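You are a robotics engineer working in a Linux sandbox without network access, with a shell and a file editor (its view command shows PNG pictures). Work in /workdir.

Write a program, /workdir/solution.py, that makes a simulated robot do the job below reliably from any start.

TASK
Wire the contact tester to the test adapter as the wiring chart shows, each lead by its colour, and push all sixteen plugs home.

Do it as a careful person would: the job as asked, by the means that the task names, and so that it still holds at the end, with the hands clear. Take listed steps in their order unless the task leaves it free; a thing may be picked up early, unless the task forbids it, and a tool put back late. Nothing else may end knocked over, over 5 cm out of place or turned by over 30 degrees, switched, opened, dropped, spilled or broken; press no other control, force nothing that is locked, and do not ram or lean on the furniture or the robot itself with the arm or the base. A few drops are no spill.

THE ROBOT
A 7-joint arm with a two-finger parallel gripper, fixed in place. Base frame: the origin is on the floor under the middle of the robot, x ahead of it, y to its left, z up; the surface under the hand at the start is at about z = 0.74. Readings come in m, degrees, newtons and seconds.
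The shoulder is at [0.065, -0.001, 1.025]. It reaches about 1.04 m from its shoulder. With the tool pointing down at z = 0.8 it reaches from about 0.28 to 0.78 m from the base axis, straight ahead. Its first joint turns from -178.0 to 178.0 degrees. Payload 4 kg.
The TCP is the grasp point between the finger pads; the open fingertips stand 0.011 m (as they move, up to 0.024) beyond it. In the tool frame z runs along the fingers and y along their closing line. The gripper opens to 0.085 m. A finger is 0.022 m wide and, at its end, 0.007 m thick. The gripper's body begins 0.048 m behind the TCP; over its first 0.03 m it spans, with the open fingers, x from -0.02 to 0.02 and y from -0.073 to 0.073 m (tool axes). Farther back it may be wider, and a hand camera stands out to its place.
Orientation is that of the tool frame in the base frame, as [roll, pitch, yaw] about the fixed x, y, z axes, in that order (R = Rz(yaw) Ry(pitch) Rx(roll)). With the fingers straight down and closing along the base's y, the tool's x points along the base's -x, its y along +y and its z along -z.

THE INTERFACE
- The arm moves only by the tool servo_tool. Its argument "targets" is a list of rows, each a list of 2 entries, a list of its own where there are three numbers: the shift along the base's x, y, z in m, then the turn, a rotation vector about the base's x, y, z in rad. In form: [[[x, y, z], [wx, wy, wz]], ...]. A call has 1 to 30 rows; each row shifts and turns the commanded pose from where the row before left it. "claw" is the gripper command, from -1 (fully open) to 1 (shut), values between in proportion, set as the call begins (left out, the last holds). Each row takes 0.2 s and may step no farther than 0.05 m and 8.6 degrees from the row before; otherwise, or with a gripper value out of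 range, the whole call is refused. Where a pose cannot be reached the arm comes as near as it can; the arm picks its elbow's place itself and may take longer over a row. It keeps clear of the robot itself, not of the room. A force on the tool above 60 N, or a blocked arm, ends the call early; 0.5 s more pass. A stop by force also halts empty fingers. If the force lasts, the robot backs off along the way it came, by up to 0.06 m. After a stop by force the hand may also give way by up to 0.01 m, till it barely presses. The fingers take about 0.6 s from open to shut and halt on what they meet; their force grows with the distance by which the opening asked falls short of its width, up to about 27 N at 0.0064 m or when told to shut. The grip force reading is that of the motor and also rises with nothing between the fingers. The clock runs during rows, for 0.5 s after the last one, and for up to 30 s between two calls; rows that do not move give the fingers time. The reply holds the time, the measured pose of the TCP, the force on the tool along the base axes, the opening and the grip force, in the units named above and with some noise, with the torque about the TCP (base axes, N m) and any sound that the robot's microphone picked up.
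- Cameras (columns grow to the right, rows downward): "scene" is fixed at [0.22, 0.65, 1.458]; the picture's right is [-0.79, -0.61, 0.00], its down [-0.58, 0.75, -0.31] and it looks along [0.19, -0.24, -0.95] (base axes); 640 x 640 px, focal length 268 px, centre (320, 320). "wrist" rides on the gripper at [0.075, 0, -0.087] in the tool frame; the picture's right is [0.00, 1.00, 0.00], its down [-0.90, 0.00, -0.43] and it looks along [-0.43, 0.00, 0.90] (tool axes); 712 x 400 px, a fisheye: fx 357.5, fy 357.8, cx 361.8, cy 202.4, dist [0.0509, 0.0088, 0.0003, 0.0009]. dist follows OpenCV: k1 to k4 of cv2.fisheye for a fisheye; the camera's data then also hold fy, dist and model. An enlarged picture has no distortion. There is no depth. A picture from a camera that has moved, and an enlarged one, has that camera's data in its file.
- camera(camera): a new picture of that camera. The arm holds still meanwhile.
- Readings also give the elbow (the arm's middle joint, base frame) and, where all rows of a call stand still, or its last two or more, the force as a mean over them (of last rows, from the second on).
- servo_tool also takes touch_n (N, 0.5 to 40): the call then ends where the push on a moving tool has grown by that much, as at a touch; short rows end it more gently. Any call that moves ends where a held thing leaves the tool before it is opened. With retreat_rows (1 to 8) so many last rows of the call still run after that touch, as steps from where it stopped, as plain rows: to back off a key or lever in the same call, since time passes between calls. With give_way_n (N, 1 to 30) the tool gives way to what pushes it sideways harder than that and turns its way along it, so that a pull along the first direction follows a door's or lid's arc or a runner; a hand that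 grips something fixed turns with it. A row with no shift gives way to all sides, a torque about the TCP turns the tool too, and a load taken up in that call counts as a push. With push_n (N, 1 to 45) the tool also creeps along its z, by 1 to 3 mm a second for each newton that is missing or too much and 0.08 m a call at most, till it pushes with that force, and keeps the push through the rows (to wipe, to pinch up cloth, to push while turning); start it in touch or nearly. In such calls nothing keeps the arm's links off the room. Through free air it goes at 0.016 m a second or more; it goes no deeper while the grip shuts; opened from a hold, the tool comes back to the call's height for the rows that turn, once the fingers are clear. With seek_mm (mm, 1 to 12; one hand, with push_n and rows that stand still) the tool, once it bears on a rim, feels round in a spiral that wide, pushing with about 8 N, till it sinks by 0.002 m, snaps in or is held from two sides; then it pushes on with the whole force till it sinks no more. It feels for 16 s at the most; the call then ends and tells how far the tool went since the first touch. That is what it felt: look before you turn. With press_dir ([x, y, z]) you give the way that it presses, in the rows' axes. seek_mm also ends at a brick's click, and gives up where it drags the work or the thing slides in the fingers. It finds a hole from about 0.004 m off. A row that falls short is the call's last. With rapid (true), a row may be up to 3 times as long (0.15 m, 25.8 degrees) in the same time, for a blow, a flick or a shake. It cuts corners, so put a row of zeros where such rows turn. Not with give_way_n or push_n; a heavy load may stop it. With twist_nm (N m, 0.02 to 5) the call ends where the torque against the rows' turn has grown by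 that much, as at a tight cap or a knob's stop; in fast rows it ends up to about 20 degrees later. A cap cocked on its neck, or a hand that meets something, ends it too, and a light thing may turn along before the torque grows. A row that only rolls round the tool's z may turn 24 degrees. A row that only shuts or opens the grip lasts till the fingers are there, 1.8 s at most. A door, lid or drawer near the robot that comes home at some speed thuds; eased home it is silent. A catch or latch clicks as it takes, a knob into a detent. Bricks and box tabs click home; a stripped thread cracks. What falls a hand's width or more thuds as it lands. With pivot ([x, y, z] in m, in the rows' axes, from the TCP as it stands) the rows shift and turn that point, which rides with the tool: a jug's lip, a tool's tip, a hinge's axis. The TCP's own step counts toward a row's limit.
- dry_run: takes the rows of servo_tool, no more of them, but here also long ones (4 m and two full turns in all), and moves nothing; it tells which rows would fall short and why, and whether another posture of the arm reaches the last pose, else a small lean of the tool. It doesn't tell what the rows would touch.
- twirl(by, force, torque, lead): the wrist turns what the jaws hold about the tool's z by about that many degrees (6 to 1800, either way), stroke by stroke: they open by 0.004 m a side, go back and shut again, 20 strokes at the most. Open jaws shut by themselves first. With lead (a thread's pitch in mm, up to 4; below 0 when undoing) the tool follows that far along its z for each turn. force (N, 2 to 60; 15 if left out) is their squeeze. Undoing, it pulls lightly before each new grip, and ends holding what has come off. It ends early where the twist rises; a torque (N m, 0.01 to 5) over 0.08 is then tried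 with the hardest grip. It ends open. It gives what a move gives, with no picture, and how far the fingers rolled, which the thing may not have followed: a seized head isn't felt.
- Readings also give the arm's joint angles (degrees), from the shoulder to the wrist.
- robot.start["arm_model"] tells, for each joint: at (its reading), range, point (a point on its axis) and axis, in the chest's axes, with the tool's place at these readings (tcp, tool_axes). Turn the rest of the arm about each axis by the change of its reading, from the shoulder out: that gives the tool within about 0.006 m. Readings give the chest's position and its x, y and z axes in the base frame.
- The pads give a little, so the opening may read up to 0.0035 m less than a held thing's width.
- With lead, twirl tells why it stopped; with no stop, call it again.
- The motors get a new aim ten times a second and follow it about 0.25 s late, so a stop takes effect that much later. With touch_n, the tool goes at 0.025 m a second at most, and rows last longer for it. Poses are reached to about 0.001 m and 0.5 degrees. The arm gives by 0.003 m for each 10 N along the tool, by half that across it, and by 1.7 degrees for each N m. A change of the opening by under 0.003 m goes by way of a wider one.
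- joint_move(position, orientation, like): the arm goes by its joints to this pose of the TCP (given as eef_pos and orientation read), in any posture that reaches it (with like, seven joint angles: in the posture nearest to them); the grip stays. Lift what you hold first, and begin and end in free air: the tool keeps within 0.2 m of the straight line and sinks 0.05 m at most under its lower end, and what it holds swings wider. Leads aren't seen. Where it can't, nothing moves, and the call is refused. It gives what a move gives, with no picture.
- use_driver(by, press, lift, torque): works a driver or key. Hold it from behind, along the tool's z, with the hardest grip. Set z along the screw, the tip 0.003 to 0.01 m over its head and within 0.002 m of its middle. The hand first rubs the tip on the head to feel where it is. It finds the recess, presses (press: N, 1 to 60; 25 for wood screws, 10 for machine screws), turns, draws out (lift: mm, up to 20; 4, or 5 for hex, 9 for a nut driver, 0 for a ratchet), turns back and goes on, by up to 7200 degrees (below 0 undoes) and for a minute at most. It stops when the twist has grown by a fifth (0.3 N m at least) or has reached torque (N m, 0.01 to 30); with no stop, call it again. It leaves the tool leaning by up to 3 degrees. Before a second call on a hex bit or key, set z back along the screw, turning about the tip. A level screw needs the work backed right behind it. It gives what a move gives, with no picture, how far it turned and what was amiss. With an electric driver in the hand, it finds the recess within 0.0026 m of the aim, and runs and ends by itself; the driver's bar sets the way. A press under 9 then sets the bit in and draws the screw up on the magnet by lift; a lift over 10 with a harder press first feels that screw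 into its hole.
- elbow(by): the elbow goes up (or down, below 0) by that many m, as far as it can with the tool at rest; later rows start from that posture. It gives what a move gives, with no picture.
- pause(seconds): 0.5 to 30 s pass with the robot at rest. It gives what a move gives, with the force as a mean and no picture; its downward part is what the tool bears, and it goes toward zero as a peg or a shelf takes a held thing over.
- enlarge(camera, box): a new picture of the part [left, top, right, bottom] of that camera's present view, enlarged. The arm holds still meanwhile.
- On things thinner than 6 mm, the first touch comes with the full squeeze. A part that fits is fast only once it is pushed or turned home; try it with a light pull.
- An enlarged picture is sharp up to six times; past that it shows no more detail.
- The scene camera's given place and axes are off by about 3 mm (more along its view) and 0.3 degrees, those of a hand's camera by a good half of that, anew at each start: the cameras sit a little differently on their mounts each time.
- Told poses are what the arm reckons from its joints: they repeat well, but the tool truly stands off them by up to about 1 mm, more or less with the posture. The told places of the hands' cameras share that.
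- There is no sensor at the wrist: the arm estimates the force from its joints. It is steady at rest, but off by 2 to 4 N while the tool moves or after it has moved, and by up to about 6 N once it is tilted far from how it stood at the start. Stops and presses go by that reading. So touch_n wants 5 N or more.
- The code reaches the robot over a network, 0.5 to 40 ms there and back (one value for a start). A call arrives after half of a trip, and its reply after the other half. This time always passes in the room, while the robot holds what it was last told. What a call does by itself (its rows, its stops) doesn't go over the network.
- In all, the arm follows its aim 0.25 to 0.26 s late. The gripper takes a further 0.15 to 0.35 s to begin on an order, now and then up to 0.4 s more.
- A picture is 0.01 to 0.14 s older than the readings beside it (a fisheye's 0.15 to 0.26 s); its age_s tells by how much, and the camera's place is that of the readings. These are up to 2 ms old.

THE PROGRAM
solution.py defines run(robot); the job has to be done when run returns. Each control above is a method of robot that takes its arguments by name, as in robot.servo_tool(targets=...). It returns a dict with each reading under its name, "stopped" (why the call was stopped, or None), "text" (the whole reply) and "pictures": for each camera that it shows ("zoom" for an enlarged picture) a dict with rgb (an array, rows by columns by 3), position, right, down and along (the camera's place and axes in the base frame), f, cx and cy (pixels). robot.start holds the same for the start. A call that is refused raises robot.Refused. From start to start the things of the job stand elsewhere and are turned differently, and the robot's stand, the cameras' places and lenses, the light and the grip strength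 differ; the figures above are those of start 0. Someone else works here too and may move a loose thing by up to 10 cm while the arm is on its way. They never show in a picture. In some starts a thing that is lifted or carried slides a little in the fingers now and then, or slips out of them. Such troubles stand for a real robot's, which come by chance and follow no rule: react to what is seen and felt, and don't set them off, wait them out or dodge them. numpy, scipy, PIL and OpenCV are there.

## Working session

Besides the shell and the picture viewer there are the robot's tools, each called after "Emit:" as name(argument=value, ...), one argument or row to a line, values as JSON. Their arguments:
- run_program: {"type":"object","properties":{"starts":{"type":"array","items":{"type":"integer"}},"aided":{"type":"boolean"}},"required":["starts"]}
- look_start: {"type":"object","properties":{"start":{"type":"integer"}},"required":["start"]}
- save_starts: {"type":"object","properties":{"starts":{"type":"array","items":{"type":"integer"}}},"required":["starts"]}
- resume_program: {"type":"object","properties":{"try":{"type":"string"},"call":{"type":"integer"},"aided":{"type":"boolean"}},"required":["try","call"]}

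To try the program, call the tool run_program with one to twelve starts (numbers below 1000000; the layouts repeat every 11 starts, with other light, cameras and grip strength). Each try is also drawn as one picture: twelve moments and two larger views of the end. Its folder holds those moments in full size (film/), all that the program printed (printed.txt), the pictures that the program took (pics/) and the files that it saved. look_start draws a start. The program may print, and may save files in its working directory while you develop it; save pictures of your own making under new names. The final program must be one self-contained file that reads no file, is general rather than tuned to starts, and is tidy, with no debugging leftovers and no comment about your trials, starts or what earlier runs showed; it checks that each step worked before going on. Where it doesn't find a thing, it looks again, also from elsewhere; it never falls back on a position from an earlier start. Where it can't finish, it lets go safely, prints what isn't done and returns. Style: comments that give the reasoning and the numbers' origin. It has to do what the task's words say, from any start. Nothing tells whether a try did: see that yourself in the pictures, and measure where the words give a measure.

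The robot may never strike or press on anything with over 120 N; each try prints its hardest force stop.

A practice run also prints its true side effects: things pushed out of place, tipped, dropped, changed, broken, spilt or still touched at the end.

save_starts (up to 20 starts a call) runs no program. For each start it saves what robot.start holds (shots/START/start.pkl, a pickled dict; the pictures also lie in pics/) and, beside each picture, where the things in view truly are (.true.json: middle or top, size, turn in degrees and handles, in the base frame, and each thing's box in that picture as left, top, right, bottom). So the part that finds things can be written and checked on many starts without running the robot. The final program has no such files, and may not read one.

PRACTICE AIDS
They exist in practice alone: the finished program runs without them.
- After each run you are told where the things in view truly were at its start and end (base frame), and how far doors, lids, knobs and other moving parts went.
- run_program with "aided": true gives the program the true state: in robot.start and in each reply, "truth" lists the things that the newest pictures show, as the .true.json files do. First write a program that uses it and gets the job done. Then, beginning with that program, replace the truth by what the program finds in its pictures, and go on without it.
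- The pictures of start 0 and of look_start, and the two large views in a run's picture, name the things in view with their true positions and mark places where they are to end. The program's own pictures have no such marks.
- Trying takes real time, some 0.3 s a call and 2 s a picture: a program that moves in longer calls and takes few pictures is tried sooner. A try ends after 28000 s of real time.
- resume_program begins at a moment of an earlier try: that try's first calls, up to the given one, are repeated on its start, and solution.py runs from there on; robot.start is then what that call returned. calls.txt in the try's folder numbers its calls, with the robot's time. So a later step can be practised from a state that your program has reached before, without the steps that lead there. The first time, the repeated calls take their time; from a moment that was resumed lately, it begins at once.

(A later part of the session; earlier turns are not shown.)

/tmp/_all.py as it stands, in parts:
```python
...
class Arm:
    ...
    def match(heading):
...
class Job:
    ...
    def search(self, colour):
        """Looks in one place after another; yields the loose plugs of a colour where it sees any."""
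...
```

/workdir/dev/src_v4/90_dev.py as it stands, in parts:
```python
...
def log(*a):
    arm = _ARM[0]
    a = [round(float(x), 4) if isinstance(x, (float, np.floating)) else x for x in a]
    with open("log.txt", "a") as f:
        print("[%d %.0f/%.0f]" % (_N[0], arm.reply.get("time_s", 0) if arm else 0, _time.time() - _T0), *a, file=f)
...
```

```bash
cd /workdir; cat src/60_job.py src/90_dev.py
```

```text
# ---------------------------------------------------------------------------
# The job
# ---------------------------------------------------------------------------
MOST_STEPS, MOST_INSPECTIONS = 18, 10       # for one lead, and in all; then it gives up
Choice = collections.namedtuple("Choice", "cost plug grasp clutter views")


class Job:
    def __init__(self, robot):
        self.robot = robot
        self.mishaps = Trouble, robot.Refused
        self.arm = Arm(robot)
        self.worker = Worker(self.arm)
        self.chart = {}         # colour: its two sockets
        self.sides = {}         # colour: the side on which the lead was last seen
        self.problems = {}      # colour: the latest mishap with that lead
        self.doubtful = []      # sockets whose plugs the last inspection didn't see home

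    def find_bench(self):
        scene, start = self.robot.start["pictures"]["scene"], self.arm.pose_base
        for _ in range(3):
            try:
                return calibrate(self.arm, scene)
            except self.mishaps:
                # Back out of the scene camera's way, for a new picture.
                self.arm.travel([self.arm.to_bench(*start)])
                scene = self.robot.camera(camera="scene")["pictures"]["scene"]
        raise Trouble("the tester and the adapter weren't found")

    def survey(self, *where):
        """Like the worker's survey, but with a second go; no views if the arm can't get there."""
        for _ in range(2):
            with contextlib.suppress(*self.mishaps):
                return self.worker.survey(*where)
            log("TROUBLE survey")  #D
        return []

    def study_chart(self):
        """Reads the chart from one place after another, till two readings agree."""
        middle, readings = CHART_CORNER + CHART_WIDTH / 2 * EX + 0.15 * CHART_UP, []
        for sight, distance in [((0, 1, -1.4), 0.42), ((0, 1, -0.9), 0.45), ((0.3, 1, -0.7), 0.5)]:
            for view in self.survey(middle, sight, distance, EX):
                with contextlib.suppress(Trouble):
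                    readings.append(read_chart(view))
                    if readings.count(readings[-1]) == 2:
                        return readings[-1]
        raise Trouble("the chart can't be read")

    def prepare(self):
        self.find_bench()
        self.chart = self.study_chart()
        log(self.chart)  #D
        surveys = [self.survey(side) for side in SIDES]
        for colour in self.chart:
            found = [views and find_plugs(views, colour)[:2] for views in surveys]
            self.sides[colour] = SIDES[np.argmax([sum(plug.score ** 4 for plug in plugs) for plugs in found])]

    # ----- one lead -----

    def anchor(self, colour):
        """A socket that has a plug of this lead in it, or None."""
        return next((name for name in self.chart[colour] if name in self.worker.plugged), None)

    def is_loose_plug(self, plug, colour, views):
        # Plugs in plain sight score over 0.7. On the boxes and the chart, look-alikes reach
        # about 0.62, and dark gaps more.
        limit = (0.5 if in_the_open(plug) else 0.64) + 0.12 * (colour == "black")
        standing = any(norm(plug.centre - SOCKETS[name] - 0.02 * UP) < 0.015 for name in self.worker.plugged)
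        return not standing and (plug.score > limit or plainly_outlined(views, plug))

    def search(self, colour):
        """Looks in one place after another; yields the loose plugs of a colour where it sees any."""
        side, lying = self.sides[colour], []
        outward = np.sign(side[0] - PANEL_MIDDLE[0]) * EX
        places = [(side, -UP), (PANEL_MIDDLE + 0.1 * outward, -UP), (PANEL_MIDDLE - 0.1 * outward, -UP),
                  (side - 0.12 * EY, (0, 0.5, -1)), (side + 0.12 * (outward + EY), -UP),
                  (SIDES.sum(axis=0) - side, -UP)]
        for views in filter(None, itertools.starmap(self.survey, places)):
            lying.append(Clutter(views, set(PAINTS) - {colour}).wires)
            self.worker.lying = np.vstack(lying)
            plugs = [plug for plug in find_plugs(views, colour) if self.is_loose_plug(plug, colour, views)]
            log(colour, "x", plugs)  #D
            if plugs:
                yield plugs, views

    def options(self, colour):
        """A Choice for each loose plug seen, the best first. It looks till it has a good one."""
        choices, anchor = [], self.anchor(colour)
        for plugs, views in self.search(colour):
            clutter = Clutter(views)
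            for plug in plugs[:1 if anchor else 2]:
                grasp = self.worker.plan_grasp(plug, clutter)
                cost = (grasp.cost if grasp else 100) + 20 * (not in_the_open(plug))
                choices.append(Choice(cost + 60 * max(0.7 - plug.score, 0), plug, grasp, clutter, views))
            if any(choice.cost < 20 for choice in choices) or (anchor and plugs[0].score > 0.72):
                break
        return sorted(choices, key=lambda choice: choice.cost)

    def fish(self, colour, place):
        """Fetches a plug that the fingers can't get at onto the open mat, by its plugged twin."""
        worker, anchor = self.worker, self.anchor(colour)
        log("FISH", colour, anchor, place)  #D
        self.sides[colour] = side_of(SOCKETS[anchor])
        worker.straddle(anchor)
        worker.unplug(anchor)
        worker.haul(place, self.sides[colour])
        worker.insert(colour, anchor, None)

    def advance(self, colour, step):
        """One step toward having both plugs of a lead in. A lead takes two steps if all goes well;
        after more, now and then another means is tried than the one that seems best."""
        worker, anchor, choices = self.worker, self.anchor(colour), self.options(colour)
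        # Grasps that cost over 7 are far askew, shallow or crowded, and often lose the plug.
        if choices and step % 3 and (choices[0].grasp is None or choices[0].grasp.cost > 7):
            if worker.roll_clear(choices[0].plug, choices[0].clutter):
                return None
        if anchor and (not choices or choices[0].cost > (26, 100)[step % 2] or step % 5 == 0):
            return self.fish(colour, choices[0].plug.centre if choices else SOCKETS[anchor])
        if not choices or choices[0].grasp is None:
            raise Trouble(f"no {colour} plug can be taken")
        _, plug, grasp, clutter, views = choices[0]
        self.sides[colour] = side = side_of(SOCKETS[anchor] if anchor else plug.centre)
        worker.pick(colour, plug, grasp, clutter, views)
        if not anchor:
            twin = max((other.plug for other in choices if norm(other.plug.centre - plug.centre) > 0.011),
                       key=score_of, default=None)
            # A twin that may lie among the standing plugs is lifted out before anything drags it.
            place = twin.centre if twin and in_the_open(twin) else worker.haul((twin or plug).centre, side)
            worker.straighten(None)
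            worker.haul(place, side)
        name = min(set(self.chart[colour]) - {anchor}, key=lambda name: abs(SOCKETS[name][0] - side[0]))
        worker.insert(colour, name, anchor)
        return worker.misses.clear()

    def recover(self, colour, mishap):
        """Empties the hand after a mishap, putting a plug down on the mat if it can."""
        worker, self.problems[colour] = self.worker, mishap
        log("TROUBLE", mishap)  #D
        shot(self.arm)  #D
        with contextlib.suppress(*self.mishaps):
            if worker.held is not None:
                worker.expect_plug()
                worker.put_down(self.sides[colour])
        with contextlib.suppress(*self.mishaps):
            worker.let_go()

    # ----- all of them -----

    def inspect(self):
        """The sockets whose plugs can't be seen home, from any of several sides."""
        doubtful, views = [], []
        for names, inward in [("12345678", EX), ("ABCDEFGH", -EX)]:
            names = [name for name in names if name in self.worker.plugged]
            for sight in (0.4 * EY + 0.8 * inward, EY - 0.2 * inward, 0.4 * EY - 0.8 * inward):
                if not names:
                    break
                middle = np.mean([SOCKETS[name] for name in names], axis=0)
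                views += self.survey(middle + 0.02 * UP, sight - UP, 0.25, 0 * EX)
                gaps = {name: standing_gap(views, SOCKETS[name], self.worker.plugged[name]) for name in names}
                log("inspect", {k: g and round(g * 1000, 2) for k, g in gaps.items()})  #D
                names = [name for name, gap in gaps.items() if gap is None or gap > HOME_GAP]
            doubtful += names
        return doubtful

    def make_sure(self, name):
        """Presses a doubtful plug and looks at it closely. Returns whether that was all it needed."""
        worker, socket, colour = self.worker, SOCKETS[name], self.worker.plugged[name]
        log("INSPECT", name)  #D
        try:
            twin = next(other for other in self.chart[colour] if other != name)
            R = tool_axes(heading_of(worker.plan_stance(name, STANDING_HOLD, twin)[:, 0]), 90.0)
            worker.go(np.append(socket[:2], OVER_WIRES + fingertip(0)), R, opening=PICK_OPENING)
            worker.press(name, socket)
            if not worker.stands_proud(socket):
                worker.let_go()
                return True
            worker.unplug(name)
            worker.insert(colour, name, self.anchor(colour), rake=0.025)
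        except self.mishaps as mishap:
            self.recover(colour, mishap)
        return False

    def wire(self):
        """Connects the leads, those with the most slack first so that it lies under the others. Work
        on one lead can pull at another, so all are inspected and mended when a plug is heard to
        pop out, and at the end."""
        steps = collections.Counter()

        def rank(colour):       # a stubborn lead waits for the others after every six steps
            return steps[colour] // 6, norm(np.subtract(*map(SOCKETS.get, self.chart[colour]))).round(3)

        def open_leads():
            return [colour for colour, names in self.chart.items()
                    if steps[colour] < MOST_STEPS and not set(names) <= set(self.worker.plugged)]

        for _ in range(MOST_INSPECTIONS):
            while open_leads() and not self.arm.popped:
                colour = min(open_leads(), key=rank)
                steps[colour] += 1
                try:
                    self.advance(colour, steps[colour])
                except self.mishaps as mishap:
                    self.recover(colour, mishap)
                if overdue(self.arm): return  #D
            self.arm.popped = False
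            self.doubtful = [name for name in self.inspect() if not self.make_sure(name)]
            if not (open_leads() or self.doubtful or self.arm.popped):
                break

    def undone(self):
        return [name for name in SOCKETS if name in self.doubtful or name not in self.worker.plugged]

    def stand_clear(self):
        with contextlib.suppress(*self.mishaps):
            self.worker.let_go()
            self.worker.go(*self.arm.viewpoint(PANEL_MIDDLE, 0.4, tool_axes(90.0, 65.0), above=9),
                           opening=FULL_OPENING)
            self.arm.look(PANEL_MIDDLE, 300); log("panel")  #D


def run(robot):
    job = Job(robot)
    try:
        job.prepare()
        job.wire()
    except job.mishaps as mishap:
        print(f"Stopped: {mishap}")
    if job.chart:
        job.stand_clear()
    undone = job.undone()
    print(f"Not done: sockets {', '.join(undone)}" if undone else "All sixteen plugs are home.")
    for colour, problem in job.problems.items():
        if set(job.chart[colour]) & set(undone):
            print(f"The {colour} lead: {problem}")


import time as _time, pickle as _pickle
np.set_printoptions(precision=4, suppress=True, linewidth=200, legacy="1.25")
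_T0 = _time.time(); _ARM = [None]; _N = [0]; _VIEWS = []
def log(*a):
    arm = _ARM[0]
    a = [round(float(x), 4) if isinstance(x, (float, np.floating)) else x for x in a]
    with open("log.txt", "a") as f:
        print("[%d %.0f/%.0f]" % (_N[0], arm.reply.get("time_s", 0) if arm else 0, _time.time() - _T0), *a, file=f)
def dump(name, *a):
    _pickle.dump(a, open(name + ".pkl", "wb"))
class _Count:
    def __init__(s, r): s._r = r; s.start = r.start; s.Refused = r.Refused
    def __getattr__(s, k):
        def f(**kw):
            _N[0] += 1
            r = getattr(s._r, k)(**kw)
            s.truth = r.get("truth")
            if r.get("stopped") and "as much as was asked" not in r["stopped"]: log("STOP", r["stopped"][:200])
            if "would fall short" in r: log("DRY", r["text"][:200])
            odd = [l for l in r["text"].splitlines() if l.split(":")[0] not in r and k == "servo_tool" and not l.startswith("stopped")]
            if odd: log("ODD", str(odd)[:250])
            if r.get("heard"): log("HEARD", r["heard"])
            return r
        return f
_look = Arm.look
def _look2(self, target, size=400):
    v = _look(self, target, size)
    v.n = _N[0]
    with open("views.pkl", "ab") as f:
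        _pickle.dump(dict(n=_N[0], f=v.f, cx=v.centre[0], cy=v.centre[1], place=v.place, axes=v.axes, tool=v.tool, opening=v.opening, truth=self.robot.truth, origin=self.origin, frame=self.frame, sum=int(v.rgb.sum())), f)
    return v
Arm.look = _look2
_init = Arm.__init__
def _init2(self, robot):
    _init(self, _Count(robot)); _ARM[0] = self
    log("wall", _time.strftime("%H:%M:%S"))
Arm.__init__ = _init2
def overdue(arm): return arm.reply["time_s"] > 3100
def shot(arm, half=90):
    if not hasattr(arm, "scene"): arm.scene = arm.robot.camera(camera="scene")["pictures"]["scene"]
    px = np.clip(View(arm.scene, *told_pose(arm.scene)).pixel(np.append(arm.pose_base[0][:2], 0.37 + arm.pose_base[0][2] / 2)), half, 640 - half)
    r = arm.robot.enlarge(camera="scene", box=[int(px[0] - half), int(px[1] - half), int(px[0] + half), int(px[1] + half)])
    cv2.imwrite("shot_%04d.jpg" % _N[0], r["pictures"]["zoom"]["rgb"][..., ::-1])
```

```bash
cd /workdir; cat dev/rep.py dev/fa.py dev/lib.py dev/picks.py dev/lg.sh; ls runs | tail -30; df -h /workdir | tail -1
```

```text
def rep(f,a,b):
    f='/workdir/src/'+f; s=open(f).read()
    assert s.count(a)==1,(f,s.count(a),a[:80])
    open(f,'w').write(s.replace(a,b))
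def between(f,a,z,b):
    "replaces from a up to (not including) z"
    f='/workdir/src/'+f; s=open(f).read()
    assert s.count(a)==1,(f,s.count(a),a[:80])
    i=s.index(a); j=s.index(z,i+1) if z else len(s)
    open(f,'w').write(s[:i]+b+s[j:])
from lib import *
def fake(run):
    d=glob.glob('/workdir/runs/*'+run)[0]; s=int(d.split('start')[-1])
    st=pickle.load(open('/workdir/shots/%d/start.pkl'%(s%11),'rb'))
    class R: start=st; Refused=KeyError
    job=Job(R); arm=job.arm; v=pickle.load(open(d+'/views.pkl','rb')); arm.origin,arm.frame=v['origin'],v['frame']
    return job,job.worker,arm
import glob, pickle, json, os, sys
_src=''.join(open(f).read() for f in sorted(glob.glob('/workdir/src/[1-8]*.py')))
open('/tmp/_all.py','w').write(_src)
exec(compile(_src,'/tmp/_all.py','exec'))
from u import mont, Image
np.set_printoptions(precision=4,suppress=True,linewidth=180,legacy='1.25')
def log(*a): pass
def dump(*a): pass
def views(run,only=None):
    "dict call number -> View of a try"
    run=glob.glob('/workdir/runs/*'+run)[0]
    fs=sorted(glob.glob(run+'/pics/*_zoom.json'),key=lambda f:int(os.path.basename(f).split('_')[0])); J=[json.load(open(f)) for f in fs]
    out={};k=0
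    with open(run+'/views.pkl','rb') as f:
        while True:
            try: d=pickle.load(f)
            except EOFError: break
            pb=d['origin']+d['frame']@d['place']
            while not (abs(J[k]['f']-d['f'])<.06 and abs(J[k]['cx']-d['cx'])<.06 and abs(J[k]['cy']-d['cy'])<.06 and norm(pb-J[k]['position'])<0.012): k+=1
            if only is None or d['n'] in only:
                d['rgb']=np.array(Image.open(fs[k][:-4]+'png').convert('RGB'))
                v=View(d,d['place'],d['axes']);v.tool=d['tool'];v.opening=d['opening'];v.d=d;v.n=d['n'];out[d['n']]=v
            k+=1
    return out
import re,sys,glob
"one line per plug; -q prints only the lines that aren't plain"
quiet='-q' in sys.argv
for d in sorted(sum([glob.glob('/workdir/runs/'+a+'*') for a in sys.argv[1:] if a[0]!='-'],[])):
    g='';line='';out=[];last=''
    for l in open(d+'/log.txt'):
        m=re.match(r'\[(\d+) (\S+)\s+(.*)',l)
        if not m: continue
        n,t=m[1],m[3];last=m[2]
        short=lambda s:re.sub(r'\s+',' ',re.sub(r'(\d)\.\d*(?=[ \]])',r'\1',s)).replace('Plug(','').replace(' up0','').replace(')','').replace('[ ','[').replace(' x [',' ').replace('s0.','.')
        if re.match(r'[a-z]+ x \[',t):
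            if line: out.append(line)
            line=n+' '+short(t)[:-1]
        elif t.startswith('grasp'): g=t
        elif t.startswith('gripped'):
            m=re.search(r'\[\s*(\S+)\s+(\S+).*pitch (\S+) skew (\S+) lean (\S+) lift (\S+)',g)
            line+=' | y%.0f p%s'%(float(m[2]),m[3])+''.join(' %s%g'%(k,v) for k,v in [('k',float(m[4])),('l',float(m[5])),('+',float(m[6])*1000)] if v)
            w=1000*float(t.split()[1]);line+=' w%.1f'%w if abs(w-13.2)>0.7 else ''
        elif t.startswith('held'):
            m=re.search(r'\] (\S+) (\S+)',t);line+=' %.0f/%s'%(float(m[1]),m[2][1:])
        elif t.startswith('peck'): line+='*'
        elif t.startswith('seat'): q=t.split();line+=' %sg%s'%('!' if float(q[1])>1 or float(q[2])<0.5 else '',q[1])+('(%.2f)'%float(q[2]) if float(q[2])<0.55 else '')
        elif t.startswith('TROUBLE'): line+=' !'+n+' '+t[8:40]
        elif t.startswith('HEARD'):
            if t[6:]!='snap': line+=' !%s %s'%(n,t[6:])
        elif t.startswith('press'): line+=' !%s press%s'%(n,short(t[5:t.index(']')+1]))
        elif re.match(r'FISH|TUG|CONTORTED|unplug |STOP|SNAG|INSPECT|ROLL|SHORT|RESYNC|ODD|rake',t): line+=' !%s %s'%(n,t[:60] if t[0] in "SIT" else t.split()[0])
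        elif t.startswith('RESULT'): line+=' '+' '.join(t.split()[2:]).replace(' home','')
    out.append(line)
    print('==',d.split('/')[-1],last)
    for line in out:
        if not quiet or '!' in line or line.count('*')!=2 or line.count('/')!=2: print(line)
#!/bin/bash
# lg.sh run from to [exclude]
awk -v a=$2 -v b=$3 '/^\[/{n=substr($1,2)+0; if(n>=a&&n<=b) print}' /workdir/runs/*$1/log.txt | grep -v "${4:-zzzz}" | cut -c1-${W:-170}
016_start8
017_start0
017_start1
017_start10
017_start17
017_start2
017_start3
017_start4
017_start5
017_start6
017_start7
017_start8
017_start9
018_start10
019_start10
020_start10
021_start10
022_start6
023_start22
023_start23
023_start24
023_start25
023_start26
023_start27
023_start28
023_start29
023_start30
023_start31
023_start32
023_start38
/dev/vda        252G  6.6G   75G   9% /
```

```bash
cd /workdir; cat dev/m.py dev/sh.py dev/cl.py; ls dev
```

```text
"python3 m.py cols size run:start:n[:x,y,half] ... (n: nearest view at or before; s<n>: scene shot)"
from lib import *
import re
ims=[];L=[]
for a in sys.argv[3:]:
    r,s,n,*c=a.split(':'); run='%s_start%s'%(r,s); d=glob.glob('/workdir/runs/*'+run)[0]
    if n[0]=='s':
        f=min(glob.glob(d+'/shot_*.jpg'),key=lambda f:abs(int(f[-8:-4])-int(n[1:]))); ims.append(np.array(Image.open(f))); L.append(s+' '+f[-8:-4]); continue
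    V=views(run,set(range(int(n)-25,int(n)+1))); v=V[max(V)]; im=v.rgb
    if c:
        x,y,z,h=map(float,c[0].split(',')); px=v.pixel(np.array([x,y,z])/1000); h=int(h/1000*v.f/norm(v.place-np.array([x,y,z])/1000))
        im=cv2.getRectSubPix(im,(2*h,2*h),tuple(map(float,px)))
    ims.append(im);L.append('%s %d'%(s,v.n))
mont(ims,'../pics/a.png',int(sys.argv[1]),int(sys.argv[2]),L)
"python3 sh.py run cols size n1 n2 ... | keyword(s) from the log"
from lib import *
import re
run=sys.argv[1];cols=int(sys.argv[2]);size=int(sys.argv[3]);keys=sys.argv[4:]
ims=[];L=[]
for run in run.split(','):
    d=glob.glob('/workdir/runs/*'+run)[0]
    ns={}
    for k in keys:
        if k.isdigit(): ns[int(k)]=''
        elif re.fullmatch(r'\d+-\d+',k):
            a,b=map(int,k.split('-'));ns.update({n:'' for n in range(a,b+1)})
        else:
            for l in open(d+'/log.txt'):
                m=re.match(r'\[(\d+) \S+\s+(.*)',l)
                if m and re.search(k,m[2]): ns[int(m[1])]=m[2][:40]
    V=views(run,set(ns))
    for n,v in V.items(): ims.append(v.rgb);L.append('%s %d %s'%(run.split('start')[-1],n,ns[n]))
mont(ims,'../pics/a.png',cols,size,L);print(len(ims))
"collects (survey views, close view, estimate, truth) of picks"
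from lib import *
import re
def parse(t):
    m=re.search(r'Plug\(\[\s*(\S+)\s+(\S+)\s+(\S+?)\s*\] h(\S+) up(\S+) s([\d.]+)',t); x=list(map(float,m.groups()))
    return Plug(np.array(x[:3])/1000,level(np.array(x[3]))*np.cos(np.radians(x[4]))+UP*np.sin(np.radians(x[4])),x[5])
def truths(v,colour):
    T=v.d['truth']; out=[]
    for t in (sum(T.values(),[]) if isinstance(T,dict) else T or []):
        if (colour+' test plug') in str(t.get('name',t.get('what'))): out.append(np.append((np.array(t['centre'])-v.d['origin'])@v.d['frame'],t['tilt']))
    return out
def picks(run,want=lambda c,p:True):
    d=glob.glob('/workdir/runs/*'+run)[0]; L=[]
    for l in open(d+'/log.txt'):
        m=re.match(r'\[(\d+) \S+\s+(.*)',l)
        if not m: continue
        w=m[2].split()
        if len(w)>2 and w[1]=='x' and w[2]!='[]': sn,c=int(m[1]),w[0]
        if w[0]=='close' : L.append([c,sn,int(m[1]),parse(m[2]),None])
        if w[0]=='gripped': L[-1][4]=float(w[1])
    L=[l for l in L if want(l[0],l[3])]
    V=views(run,{l[1]-k for l in L for k in range(6)}|{n for l in L for n in range(l[1],l[2]+1)})
    for c,sn,n,pl,w in L:
        vs=[V[k] for k in sorted(V) if sn-5<=k<=sn][-2:]+[V[n]]
        ts=[t for v in vs[::-1] for t in truths(v,c) if norm(t[:3]-pl.centre)<0.035]
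        yield c,n,vs,pl,(ts[0] if ts else None),w
if __name__=='__main__':
    keep=[]
    for s in '22 23 24 25 26 27 28 29 30 31 32 38'.split():
        for c,n,vs,pl,t,w in picks('023_start'+s,lambda c,p:10<heading_of(p.axis)<168 and abs(heading_of(p.axis)-(140 if p.centre[0]<0 else 45))<40 and c not in 'orange purple black'):
            if t is None: continue
            for v in vs: v.d=None
            keep.append((s,c,n,vs,pl,t,w)); e=(pl.at(0.004)-t[:3])*1000
            if abs(e[2])>3 or not w: print(s,n,c,pl,'err',e.round(1),t[3],w)
    import __main__; pickle.dump(keep,open('/tmp/picks.pkl','wb')); print(len(keep))
aim.py
cl.py
e0.py
e1.py
e10.py
e11.py
e12.py
e13.py
e2.py
e3.py
e4.py
e5.py
e6.py
e7.py
e8.py
e9.py
ed.py
fa.py
frames.pkl
g1.py
g10.py
g11.py
g12.py
g13.py
g14.py
g15.py
g16.py
g17.py
g18.py
g19.py
g2.py
g20.py
g21.py
g22.py
g3.py
g4.py
g5.py
g6.py
g7.py
g8.py
g9.py
hp.py
hq.py
hs.py
lg.sh
lib.py
lib0.py
m.py
mk.sh
picks.py
rep.py
res.py
sh.py
show.sh
src_v1
src_v2
src_v3
src_v4
t.py
t2.py
th.py
tw.py
u.py
zz.py
```

```bash
cd /workdir/dev; python3 picks.py 023_start27 | cut -c1-220 | head -40; grep -n "yellow x" ../runs/023_start27/log.txt | head -3
```

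```text
== 023_start27 2392/3148]
26 purple [448 113 6] h173 .91, [443 73 6] h173 .90 | y74 p90 l-10 +2 16/.56 17/.77** g0.0 E
72 purple [479 -6 6] h53 .91 | y-6 p75 6/.67 9/.78** g-0.25 8
114 yellow [437 180 6] h180 .94, [438 218 6] h-175 .73
118 yellow 
122 yellow 
126 yellow 
130 yellow [438 180 6] h-180 .91, [438 220 6] h-180 .91
136 yellow  !136 no yellow plug can be taken
145 yellow [438 180 6] h-180 .93, [438 218 6] h-178 .82
150 yellow 
154 yellow 
158 yellow 
162 yellow [438 180 6] h179 .91, [437 220 6] h180 .91
168 yellow  !168 no yellow plug can be taken
176 yellow [438 180 6] h180 .95
180 yellow 
184 yellow 
189 yellow 
193 yellow [438 220 6] h180 .94, [438 180 6] h179 .94
199 yellow  !199 no yellow plug can be taken
208 yellow [437 180 6] h180 .94, [438 218 6] h-176 .79
212 yellow 
216 yellow 
220 yellow 
224 yellow [438 180 6] h180 .91, [438 220 6] h179 .91
230 yellow  !230 no yellow plug can be taken
238 yellow [438 180 6] h180 .93
242 yellow 
246 yellow 
250 yellow 
254 yellow [438 220 6] h180 .91, [438 180 6] h179 .91 !255 RESYNC
261 yellow  !261 no yellow plug can be taken
269 yellow [438 180 6] h-180 .94, [438 220 6] h-178 .91
273 yellow 
277 yellow 
281 yellow 
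285 yellow [438 220 6] h180 .88, [438 180 6] h180 .88
290 yellow  !290 no yellow plug can be taken
298 blue [-140 52 6] h9 .89, [-135 12 6] h9 .86 | y13 p65 4/.71 4/.8** g0.0 2
58:[114 230/373] yellow x [Plug([437.7 180.8   6.5] h180 up0 s0.94), Plug([438.3 218.7   6.5] h-175 up0 s0.73)]
60:[118 234/380] yellow x []
62:[122 238/386] yellow x []
```

```bash
cd /workdir/dev; python3 m.py 2 600 023:27:114 023:27:130
```

```text
(no output)
```

View /workdir/pics/a.png

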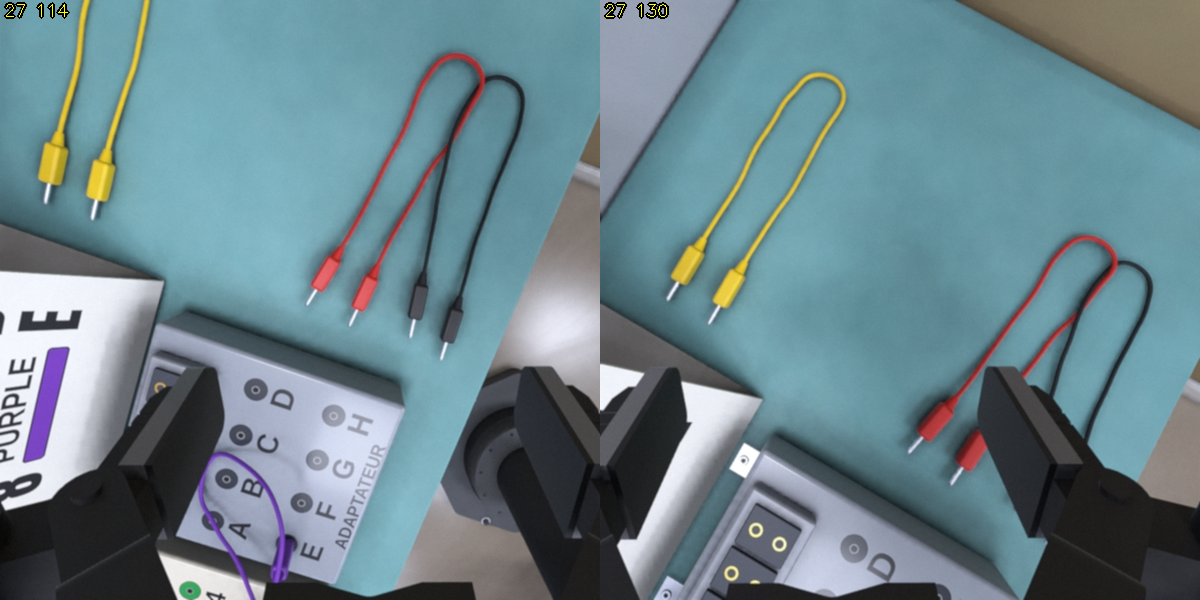

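```bash
cd /workdir/dev; python3 picks.py 023 -q | grep 'w0.0\|==' | cut -c1-200; python3 - <<'E'
import re,glob,collections
C=collections.Counter()
for d in sorted(glob.glob('/workdir/runs/023*')):
    done=set()
    for l in open(d+'/log.txt'):
        m=re.match(r'\[(\d+) \S+\s+(.*)',l)
        if not m: continue
        t=m[2];w=t.split()
        if len(w)>2 and w[1]=='x': c=w[0]
        if w[0]=='RESULT': done.add(w[1])
        if w[0]=='grasp': g=t
        if w[0]=='gripped':
            p=int(re.search(r'pitch (\S+)',g)[1]); up=int(re.search(r'up(\S+)',g)[1])
            C[(c in done,'flat' if up==0 else 'tilt',p,float(w[1])>0.012)]+=1
for k in sorted(C): print(k,C[k])
E
```

```text
== 023_start22 1992/3084]
== 023_start23 1767/2805]
== 023_start24 1625/2627]
== 023_start25 1669/2664]
501 white [-139 6 19] h118 up-35 .76 | y6 p55 w0.0 !508 the fingers don't hold the plug'
516 white [-139 6 21] h117 up-38 .82 | y6 p75 k-15 w0.0 !522 the fingers don't hold the plug'
== 023_start26 1800/2691]
== 023_start27 2392/3148]
341 blue [-146 -0 13] h139 up-23 .65 | y-0 p65 w0.0 !348 the fingers don't hold the plug'
356 blue [-132 15 6] h119 .65 | y13 p75 l10 w0.0 !362 the fingers don't hold the plug'
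655 white [-157 1 20] h123 up-37 .69 | y2 p55 w0.0 !661 the fingers don't hold the plug'
670 white [-156 2 16] h122 up-30 .62 | y3 p45 k-15 w0.0 !676 the fingers don't hold the plug'
== 023_start28 1868/2916]
618 white [-148 -2 16] h133 up-29 .76 | y-3 p65 w0.0 !626 the fingers don't hold the plug'
== 023_start29 1741/2688]
238 blue [-138 -29 6] h151 .75 | y-29 p75 k-15 w0.0 !245 the fingers don't hold the plug'
255 blue [-137 -27 6] h166 .88 | y-27 p55 k-15 w0.0 !262 the fingers don't hold the plug'
== 023_start30 1747/2673]
== 023_start31 1553/2526]
== 023_start32 1690/2692]
== 023_start38 2104/2894]
590 white [-155 1 19] h120 up-34 .72, [-11 -60 83] h136 up-84 .68 | y2 p55 w0.0 !597 the fingers don't hold the plug'
(False, 'flat', 45, True) 2
(False, 'flat', 55, True) 8
(False, 'flat', 65, True) 31
(False, 'flat', 75, True) 30
(False, 'flat', 90, True) 19
(False, 'flat', 100, True) 2
(False, 'tilt', 45, True) 1
(False, 'tilt', 65, True) 1
(True, 'flat', 55, False) 1
(True, 'flat', 55, True) 11
(True, 'flat', 65, True) 4
(True, 'flat', 75, False) 1
(True, 'flat', 75, True) 17
(True, 'flat', 90, True) 40
(True, 'tilt', 45, False) 1
(True, 'tilt', 55, False) 3
(True, 'tilt', 55, True) 5
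(True, 'tilt', 65, False) 2
(True, 'tilt', 65, True) 4
(True, 'tilt', 75, False) 2
(True, 'tilt', 75, True) 6
(True, 'tilt', 90, True) 7
(True, 'tilt', 100, True) 1
```

```bash
cd /workdir/dev; python3 - <<'E'
import re,glob,collections
C=collections.Counter()
for d in sorted(glob.glob('/workdir/runs/023*')):
    for l in open(d+'/log.txt'):
        if ' inspect ' in l:
            D=eval(l[l.index('{'):])
            for k,v in D.items(): C[v]+=1
            if any(v is None or v>0.4 for v in D.values()): print(d[-2:],l[:6],{k:v for k,v in D.items() if v is None or v>0.4})
print(sorted(C.items(),key=lambda k:-9 if k[0] is None else k[0]))
E
python3 picks.py 023 -q | grep 'TUG\|==' | cut -c1-230
```

```text
22 [801 1 {'1': None, '2': None, '3': None, '4': None, '5': None, '6': None, '7': None, '8': 1.0}
22 [805 1 {'1': None, '2': None, '3': 1.0, '4': None, '5': None, '6': None, '7': 0.5}
22 [810 1 {'1': 0.75, '2': 1.0, '5': 1.5}
22 [814 1 {'E': 0.5, 'F': 0.5, 'H': None}
22 [818 1 {'H': None}
23 [717 1 {'1': None, '2': None, '4': None, '5': None, '6': None, '7': None}
23 [722 1 {'1': 0.5, '2': 10.0, '4': None, '5': None, '6': None, '7': None}
23 [726 1 {'2': 10.75}
23 [730 1 {'A': 0.75, 'B': 0.75, 'C': 0.5, 'D': 0.5, 'E': None, 'F': 1.5, 'G': 0.5, 'H': None}
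23 [734 1 {'F': 1.0}
23 [783 1 {'1': None, '2': None, '3': 1.0, '4': None, '5': None, '6': None, '7': None, '8': 0.5}
23 [788 1 {'2': 0.75, '4': None, '5': None, '6': None, '7': None}
23 [796 1 {'B': 0.5, 'E': None, 'F': 1.0, 'G': 0.5, 'H': 0.5}
23 [800 1 {'E': None}
23 [805 1 {'E': None}
24 [710 1 {'1': None, '2': None, '3': None, '4': 1.0, '5': None, '6': None, '7': None, '8': 0.75}
24 [714 1 {'1': None, '2': 2.75, '3': 0.5, '5': None, '6': None, '7': 0.75}
24 [720 1 {'1': 0.75, '2': 3.0}
24 [724 1 {'C': 0.75, 'F': 0.75, 'H': None}
24 [728 1 {'H': None}
25 [735 1 {'1': None, '2': None, '3': None, '4': 1.0, '5': None, '6': None, '7': None, '8': None}
25 [739 1 {'1': None, '3': 1.25, '5': None, '6': None, '7': 0.5, '8': None}
25 [743 1 {'1': 1.0, '3': 1.25, '8': None}
25 [747 1 {'A': 0.5, 'B': 0.75, 'C': 0.75, 'D': 0.75, 'E': 0.5, 'G': 1.75, 'H': None}
25 [751 1 {'G': 1.5}
25 [755 1 {'G': 1.5}
26 [786 1 {'1': None, '2': None, '3': 0.5, '5': None, '6': None, '7': None}
26 [790 1 {'1': 0.75, '5': None, '6': None, '7': None}
26 [794 1 {'5': None}
26 [798 1 {'B': 0.5, 'G': None, 'H': None}
26 [802 1 {'H': 0.5}
27 [1331  {'1': None, '2': None, '4': 0.5, '5': None, '6': None, '7': None}
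27 [1336  {'1': 0.75, '2': None, '5': None, '6': None, '7': None}
27 [1340  {'5': None}
27 [1344  {'H': None}
28 [850 1 {'1': None, '2': None, '3': None, '4': 0.75, '5': None, '6': None, '7': None, '8': 0.5}
28 [855 1 {'1': 0.75, '3': None, '5': None, '6': None, '7': None}
28 [859 1 {'5': None}
28 [863 1 {'B': 0.75, 'D': 1.0, 'H': None}
29 [801 1 {'1': None, '2': None, '3': None, '4': None, '5': None, '6': None, '7': None, '8': 1.25}
29 [805 1 {'2': None, '3': 0.5, '4': None, '5': None, '6': None, '7': None, '8': 1.25}
29 [809 1 {'4': 1.0, '5': None, '8': 1.25}
29 [813 1 {'H': None}
30 [802 1 {'1': None, '2': None, '4': None, '5': None, '6': None, '7': None}
30 [806 1 {'1': 0.5, '2': 1.0, '5': None, '6': None, '7': None}
30 [810 1 {'5': None}
30 [814 1 {'F': 0.5, 'H': None}
31 [693 1 {'1': None, '2': None, '3': None, '4': 0.5, '5': None, '6': None, '7': None, '8': None}
31 [697 1 {'2': 2.5, '5': None, '6': None, '8': 0.75}
31 [701 1 {'2': 2.5, '5': None}
31 [705 1 {'E': 0.5, 'F': 1.25, 'H': None}
31 [709 1 {'F': 1.25}
31 [713 1 {'F': 1.0}
32 [737 1 {'1': None, '2': None, '3': 0.5, '4': None, '5': None, '6': None, '7': None}
32 [743 1 {'5': None, '6': None, '7': None}
32 [747 1 {'5': None}
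32 [751 1 {'D': 0.5, 'F': 0.5}
38 [1193  {'1': None, '2': None, '5': None, '6': None, '7': None}
38 [1199  {'5': None, '6': None, '7': None}
38 [1203  {'5': None}
38 [1207  {'F': 0.75, 'G': 0.75}
[(None, 152), (-1.0, 6), (-0.75, 7), (-0.5, 12), (-0.25, 15), (0.0, 41), (0.25, 45), (0.5, 28), (0.75, 20), (1.0, 13), (1.25, 7), (1.5, 4), (1.75, 1), (2.5, 2), (2.75, 1), (3.0, 1), (10.0, 1), (10.75, 1)]
== 023_start22 1992/3084]
== 023_start23 1767/2805]
247 blue [-151 -16 6] h133 .84 | y-17 p90 13/.58 !263 TUG [-0.0258 -0.0528  0.3052] [-0.0725 -1.0605  1.8   ] 16/.84** g0.0 F
== 023_start24 1625/2627]
239 blue [-158 -21 17 ] h136 up-29 .83 | y-22 p90 k-15 17/.71 !256 TUG [-0.0203 -0.0494  0.3015] [ 0.5048  2.1898 -2.7   ] 17/.78** g0.0 F
== 023_start25 1669/2664]
== 023_start26 1800/2691]
== 023_start27 2392/3148]
== 023_start28 1868/2916]
== 023_start29 1741/2688]
355 green [-140 -23 17] h137 up-22 .70 | y-24 p90 w14.4 18/.62 !371 TUG [-0.016  -0.0491  0.2904] [ 1.8396  0.9879 -3.8   ] 19/.8** g0.0 H
== 023_start30 1747/2673]
246 blue [-127 -2 6] h151 .87 | y-2 p65 l10 +2 63/.29 !265 TUG [-0.0283 -0.0065  0.2993] [ 1.068   1.4796 -2.9   ] !267 TUG [-0.0288 -0.0062  0.3029] [-0.2878 -0.9885  1.7   ] 11/.72** g0.0 F
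== 023_start31 1553/2526]
236 blue [-139 -26 19] h149 up-1 .89 | y-27 p90 13/.58 !253 TUG [-0.0231 -0.0485  0.3028] [-0.707   0.1418 -2.3   ] !255 TUG [-0.0237 -0.0491  0.3033] [ 0.3537  0.2119 -3.3   ] 16/.73** g0.5 F
== 023_start32 1690/2692]
== 023_start38 2104/2894]
```

```bash
cd /workdir/dev; python3 picks.py 023_start22 -q | cut -c1-330; grep -n "thud" ../runs/023_start*/log.txt | cut -c1-120
```

```text
== 023_start22 1992/3084]
69 purple [491 -22 11] h19 up-1 .77 | y-23 p90 15/.65 15/.78* !97 rake* g-0.25 8
192 blue [-87 63 6] h10 .92, [-80 24 6] h10 .92 | y64 p65 12/.63 11/.78* !221 rake* g0.0 2
236 blue [-140 -19 6] h144 .81 | y-20 p55 k-15 122/.41 87/.67 7/.37 35/.68 -0/.48 30/.63 121/.43 !299 RESYNC 29/.65 2/.5 98/.65 !318 the pin didn't find its socket !325 thud
451 black [450 -145 6] h156 .82, [466 -108 6] h155 .79 | y-109 p65 9/.77 9/.8* !481 rake* !g-0.5(0.49) G
496 black [461 -30 6] h46 .78 !496 ROLL
549 white [-107 145 6] h1 .94, [-106 105 6] h0 .94 | y106 p90 17/.51 17/.64* !578 rake* !g0.0(0.24) 5
633 orange [-104 -20 6] h-4 .92, [-108 -45 6] h7 .92 | y-45 p45 k-28 13/.65 10/.63* !663 rake* !g0.25(0.43) 7
761 red [452 -38 6] h34 .93 | y-39 p90 10/.75 10/.82** g0.0 1 !822 INSPECT 5 !826 press [-1 0 1] g0.0
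../runs/023_start22/log.txt:151:[325 890/1619] HEARD thud
```

```bash
cd /workdir/dev; W=150 ./lg.sh 023_start22 236 340 'survey\|grasp\|stance'; python3 m.py 3 400 023:22:255 023:22:s319 023:22:333
```

```text
[236 489/797] blue x [Plug([-140.5  -19.3    6.5] h144 up0 s0.81)]
[240 498/805]   close Plug([-140.5  -19.6    6.5] h144 up0 s0.59) 0.328
[244 504/811]   gripped 0.0132 [ 0.0005 -0.0002  0.0004] [-1.1804 -0.8563  0.84  ] [ 46.1  50.5 -25.6 109.9 -82.2   8.6 134.9] 33.3
[244 504/811]   swivel -0.022 0.0201 55.0434
[249 519/834]   swivelled [-1.0431  0.407   1.3845] [-5.1618 -0.2152  2.2   ] 10.1858 0.0128
[252 522/841]   held [-11.3  -1.    4.6] 122.1 0.41 moved [ 18.2  -0.1 -72.3] 111.9 0.0128 guess -0.0067 0.0 0.0254 10.1858
[259 558/904]   held [-12.   -0.5  32.8] 87.2 0.67 moved [ 22.6  -0.2 -24.3] 77.0 0.0128 guess -0.0067 0.0 0.0254 10.1858
[259 558/904]   swivel -0.099 1.3541 87.2
[265 597/984]   swivelled [ 0.2487 -0.2269  1.7504] [-3.6049 -2.1942  0.3   ] 7.8838 0.0128
[268 600/991]   held [-19.9   0.4  34.8] 6.9 0.37 moved [-5.  -0.5 -1.8] -1.0 0.0128 guess -0.0155 -0.0006 0.0366 7.8838
[275 633/1061]   held [-11.9   0.2  29.9] 35.2 0.68 moved [ 18.5   0.2 -12.6] 27.3 0.0128 guess -0.0155 -0.0006 0.0366 7.8838
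[275 633/1061]   swivel -0.077 0.0661 35.2
[281 674/1154]   swivelled [-0.0814  1.2011  2.9107] [-1.5556 -0.0009  1.2   ] 8.3794 0.0128
[284 676/1163]   held [-8.4 -0.3 31.1] -0.4 0.48 moved [0.1 0.2 0.9] -8.8 0.0128 guess -0.0136 0.0003 0.0306 8.3794
[289 707/1229]   held [-14.    0.1  33.5] 29.7 0.63 moved [11.5 -0.5 -2.1] 30.1 0.0128 guess -0.0084 -0.0003 0.0311 -0.4206
[289 707/1229]   swivel -0.066 0.0337 29.725
[295 748/1314]   swivelled [-0.5092  0.79    3.968 ] [-1.4852  0.4941 -0.3   ] 9.2419 0.0128
[298 750/1323]   held [-17.3  -0.2  14.3] 121.4 0.43 moved [ 21.5  -0.5 -71. ] 112.2 0.0128 guess -0.0153 0.0001 0.034 9.2419
[299 762/1350] RESYNC [-0.0115 -0.0644  0.374 ] [-0.0106 -0.0653  0.3701] [  79.7   22.9   14.1   65.5    0.    94.3 -111.8]
[304 782/1397]   held [-7.1  0.  21.8] 29.3 0.65 moved [ 19.4  -0.6 -16.1] 20.1 0.0128 guess -0.0153 0.0001 0.034 9.2419
[304 782/1397]   swivel -0.077 0.0661 29.325
[310 823/1480]   swivelled [-1.6831  0.0421  0.3855] [-4.1019  1.1289  0.2   ] 11.1667 0.0128
[313 825/1489]   held [-7.9 -0.1 28.7] 2.0 0.5 moved [-5.   0.2  7.1] -9.2 0.0128 guess -0.0083 0.0001 0.0222 11.1667
[318 856/1550]   held [-12.8  -1.1  32. ] 97.6 0.65 moved [ 27.7  -0.6 -35.2] 95.6 0.0128 guess -0.0079 -0.0001 0.0287 2.0
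[318 856/1550] TROUBLE the pin didn't find its socket
[325 890/1619] HEARD thud
[328 894/1623] blue x [Plug([-124.2  -92.     6.5] h15 up0 s0.92)]
[330 898/1626]   close Plug([-123.9  -91.8    6.5] h15 up0 s0.91) 0.911
[334 903/1630]   gripped 0.0132 [-0.0002 -0.0001  0.0011] [-1.6552  0.9748  1.6   ] [ 113.7   56.5   22.7   84.8   15.4   56.7 -123.2] 32.7
[334 903/1630]   swivel -0.099 0.0376 55.1331
[337 915/1647]   swivelled [ 0.0416  0.2637 -0.3116] [-3.3223 -1.9112  0.4   ] 8.3539 0.0128
[340 918/1653]   held [-12.9  -0.2  28. ] 13.0 0.66 moved [-0.5 -0.  -1.6] 4.6 0.0128 guess -0.0097 -0.0 0.0291 8.3539
```

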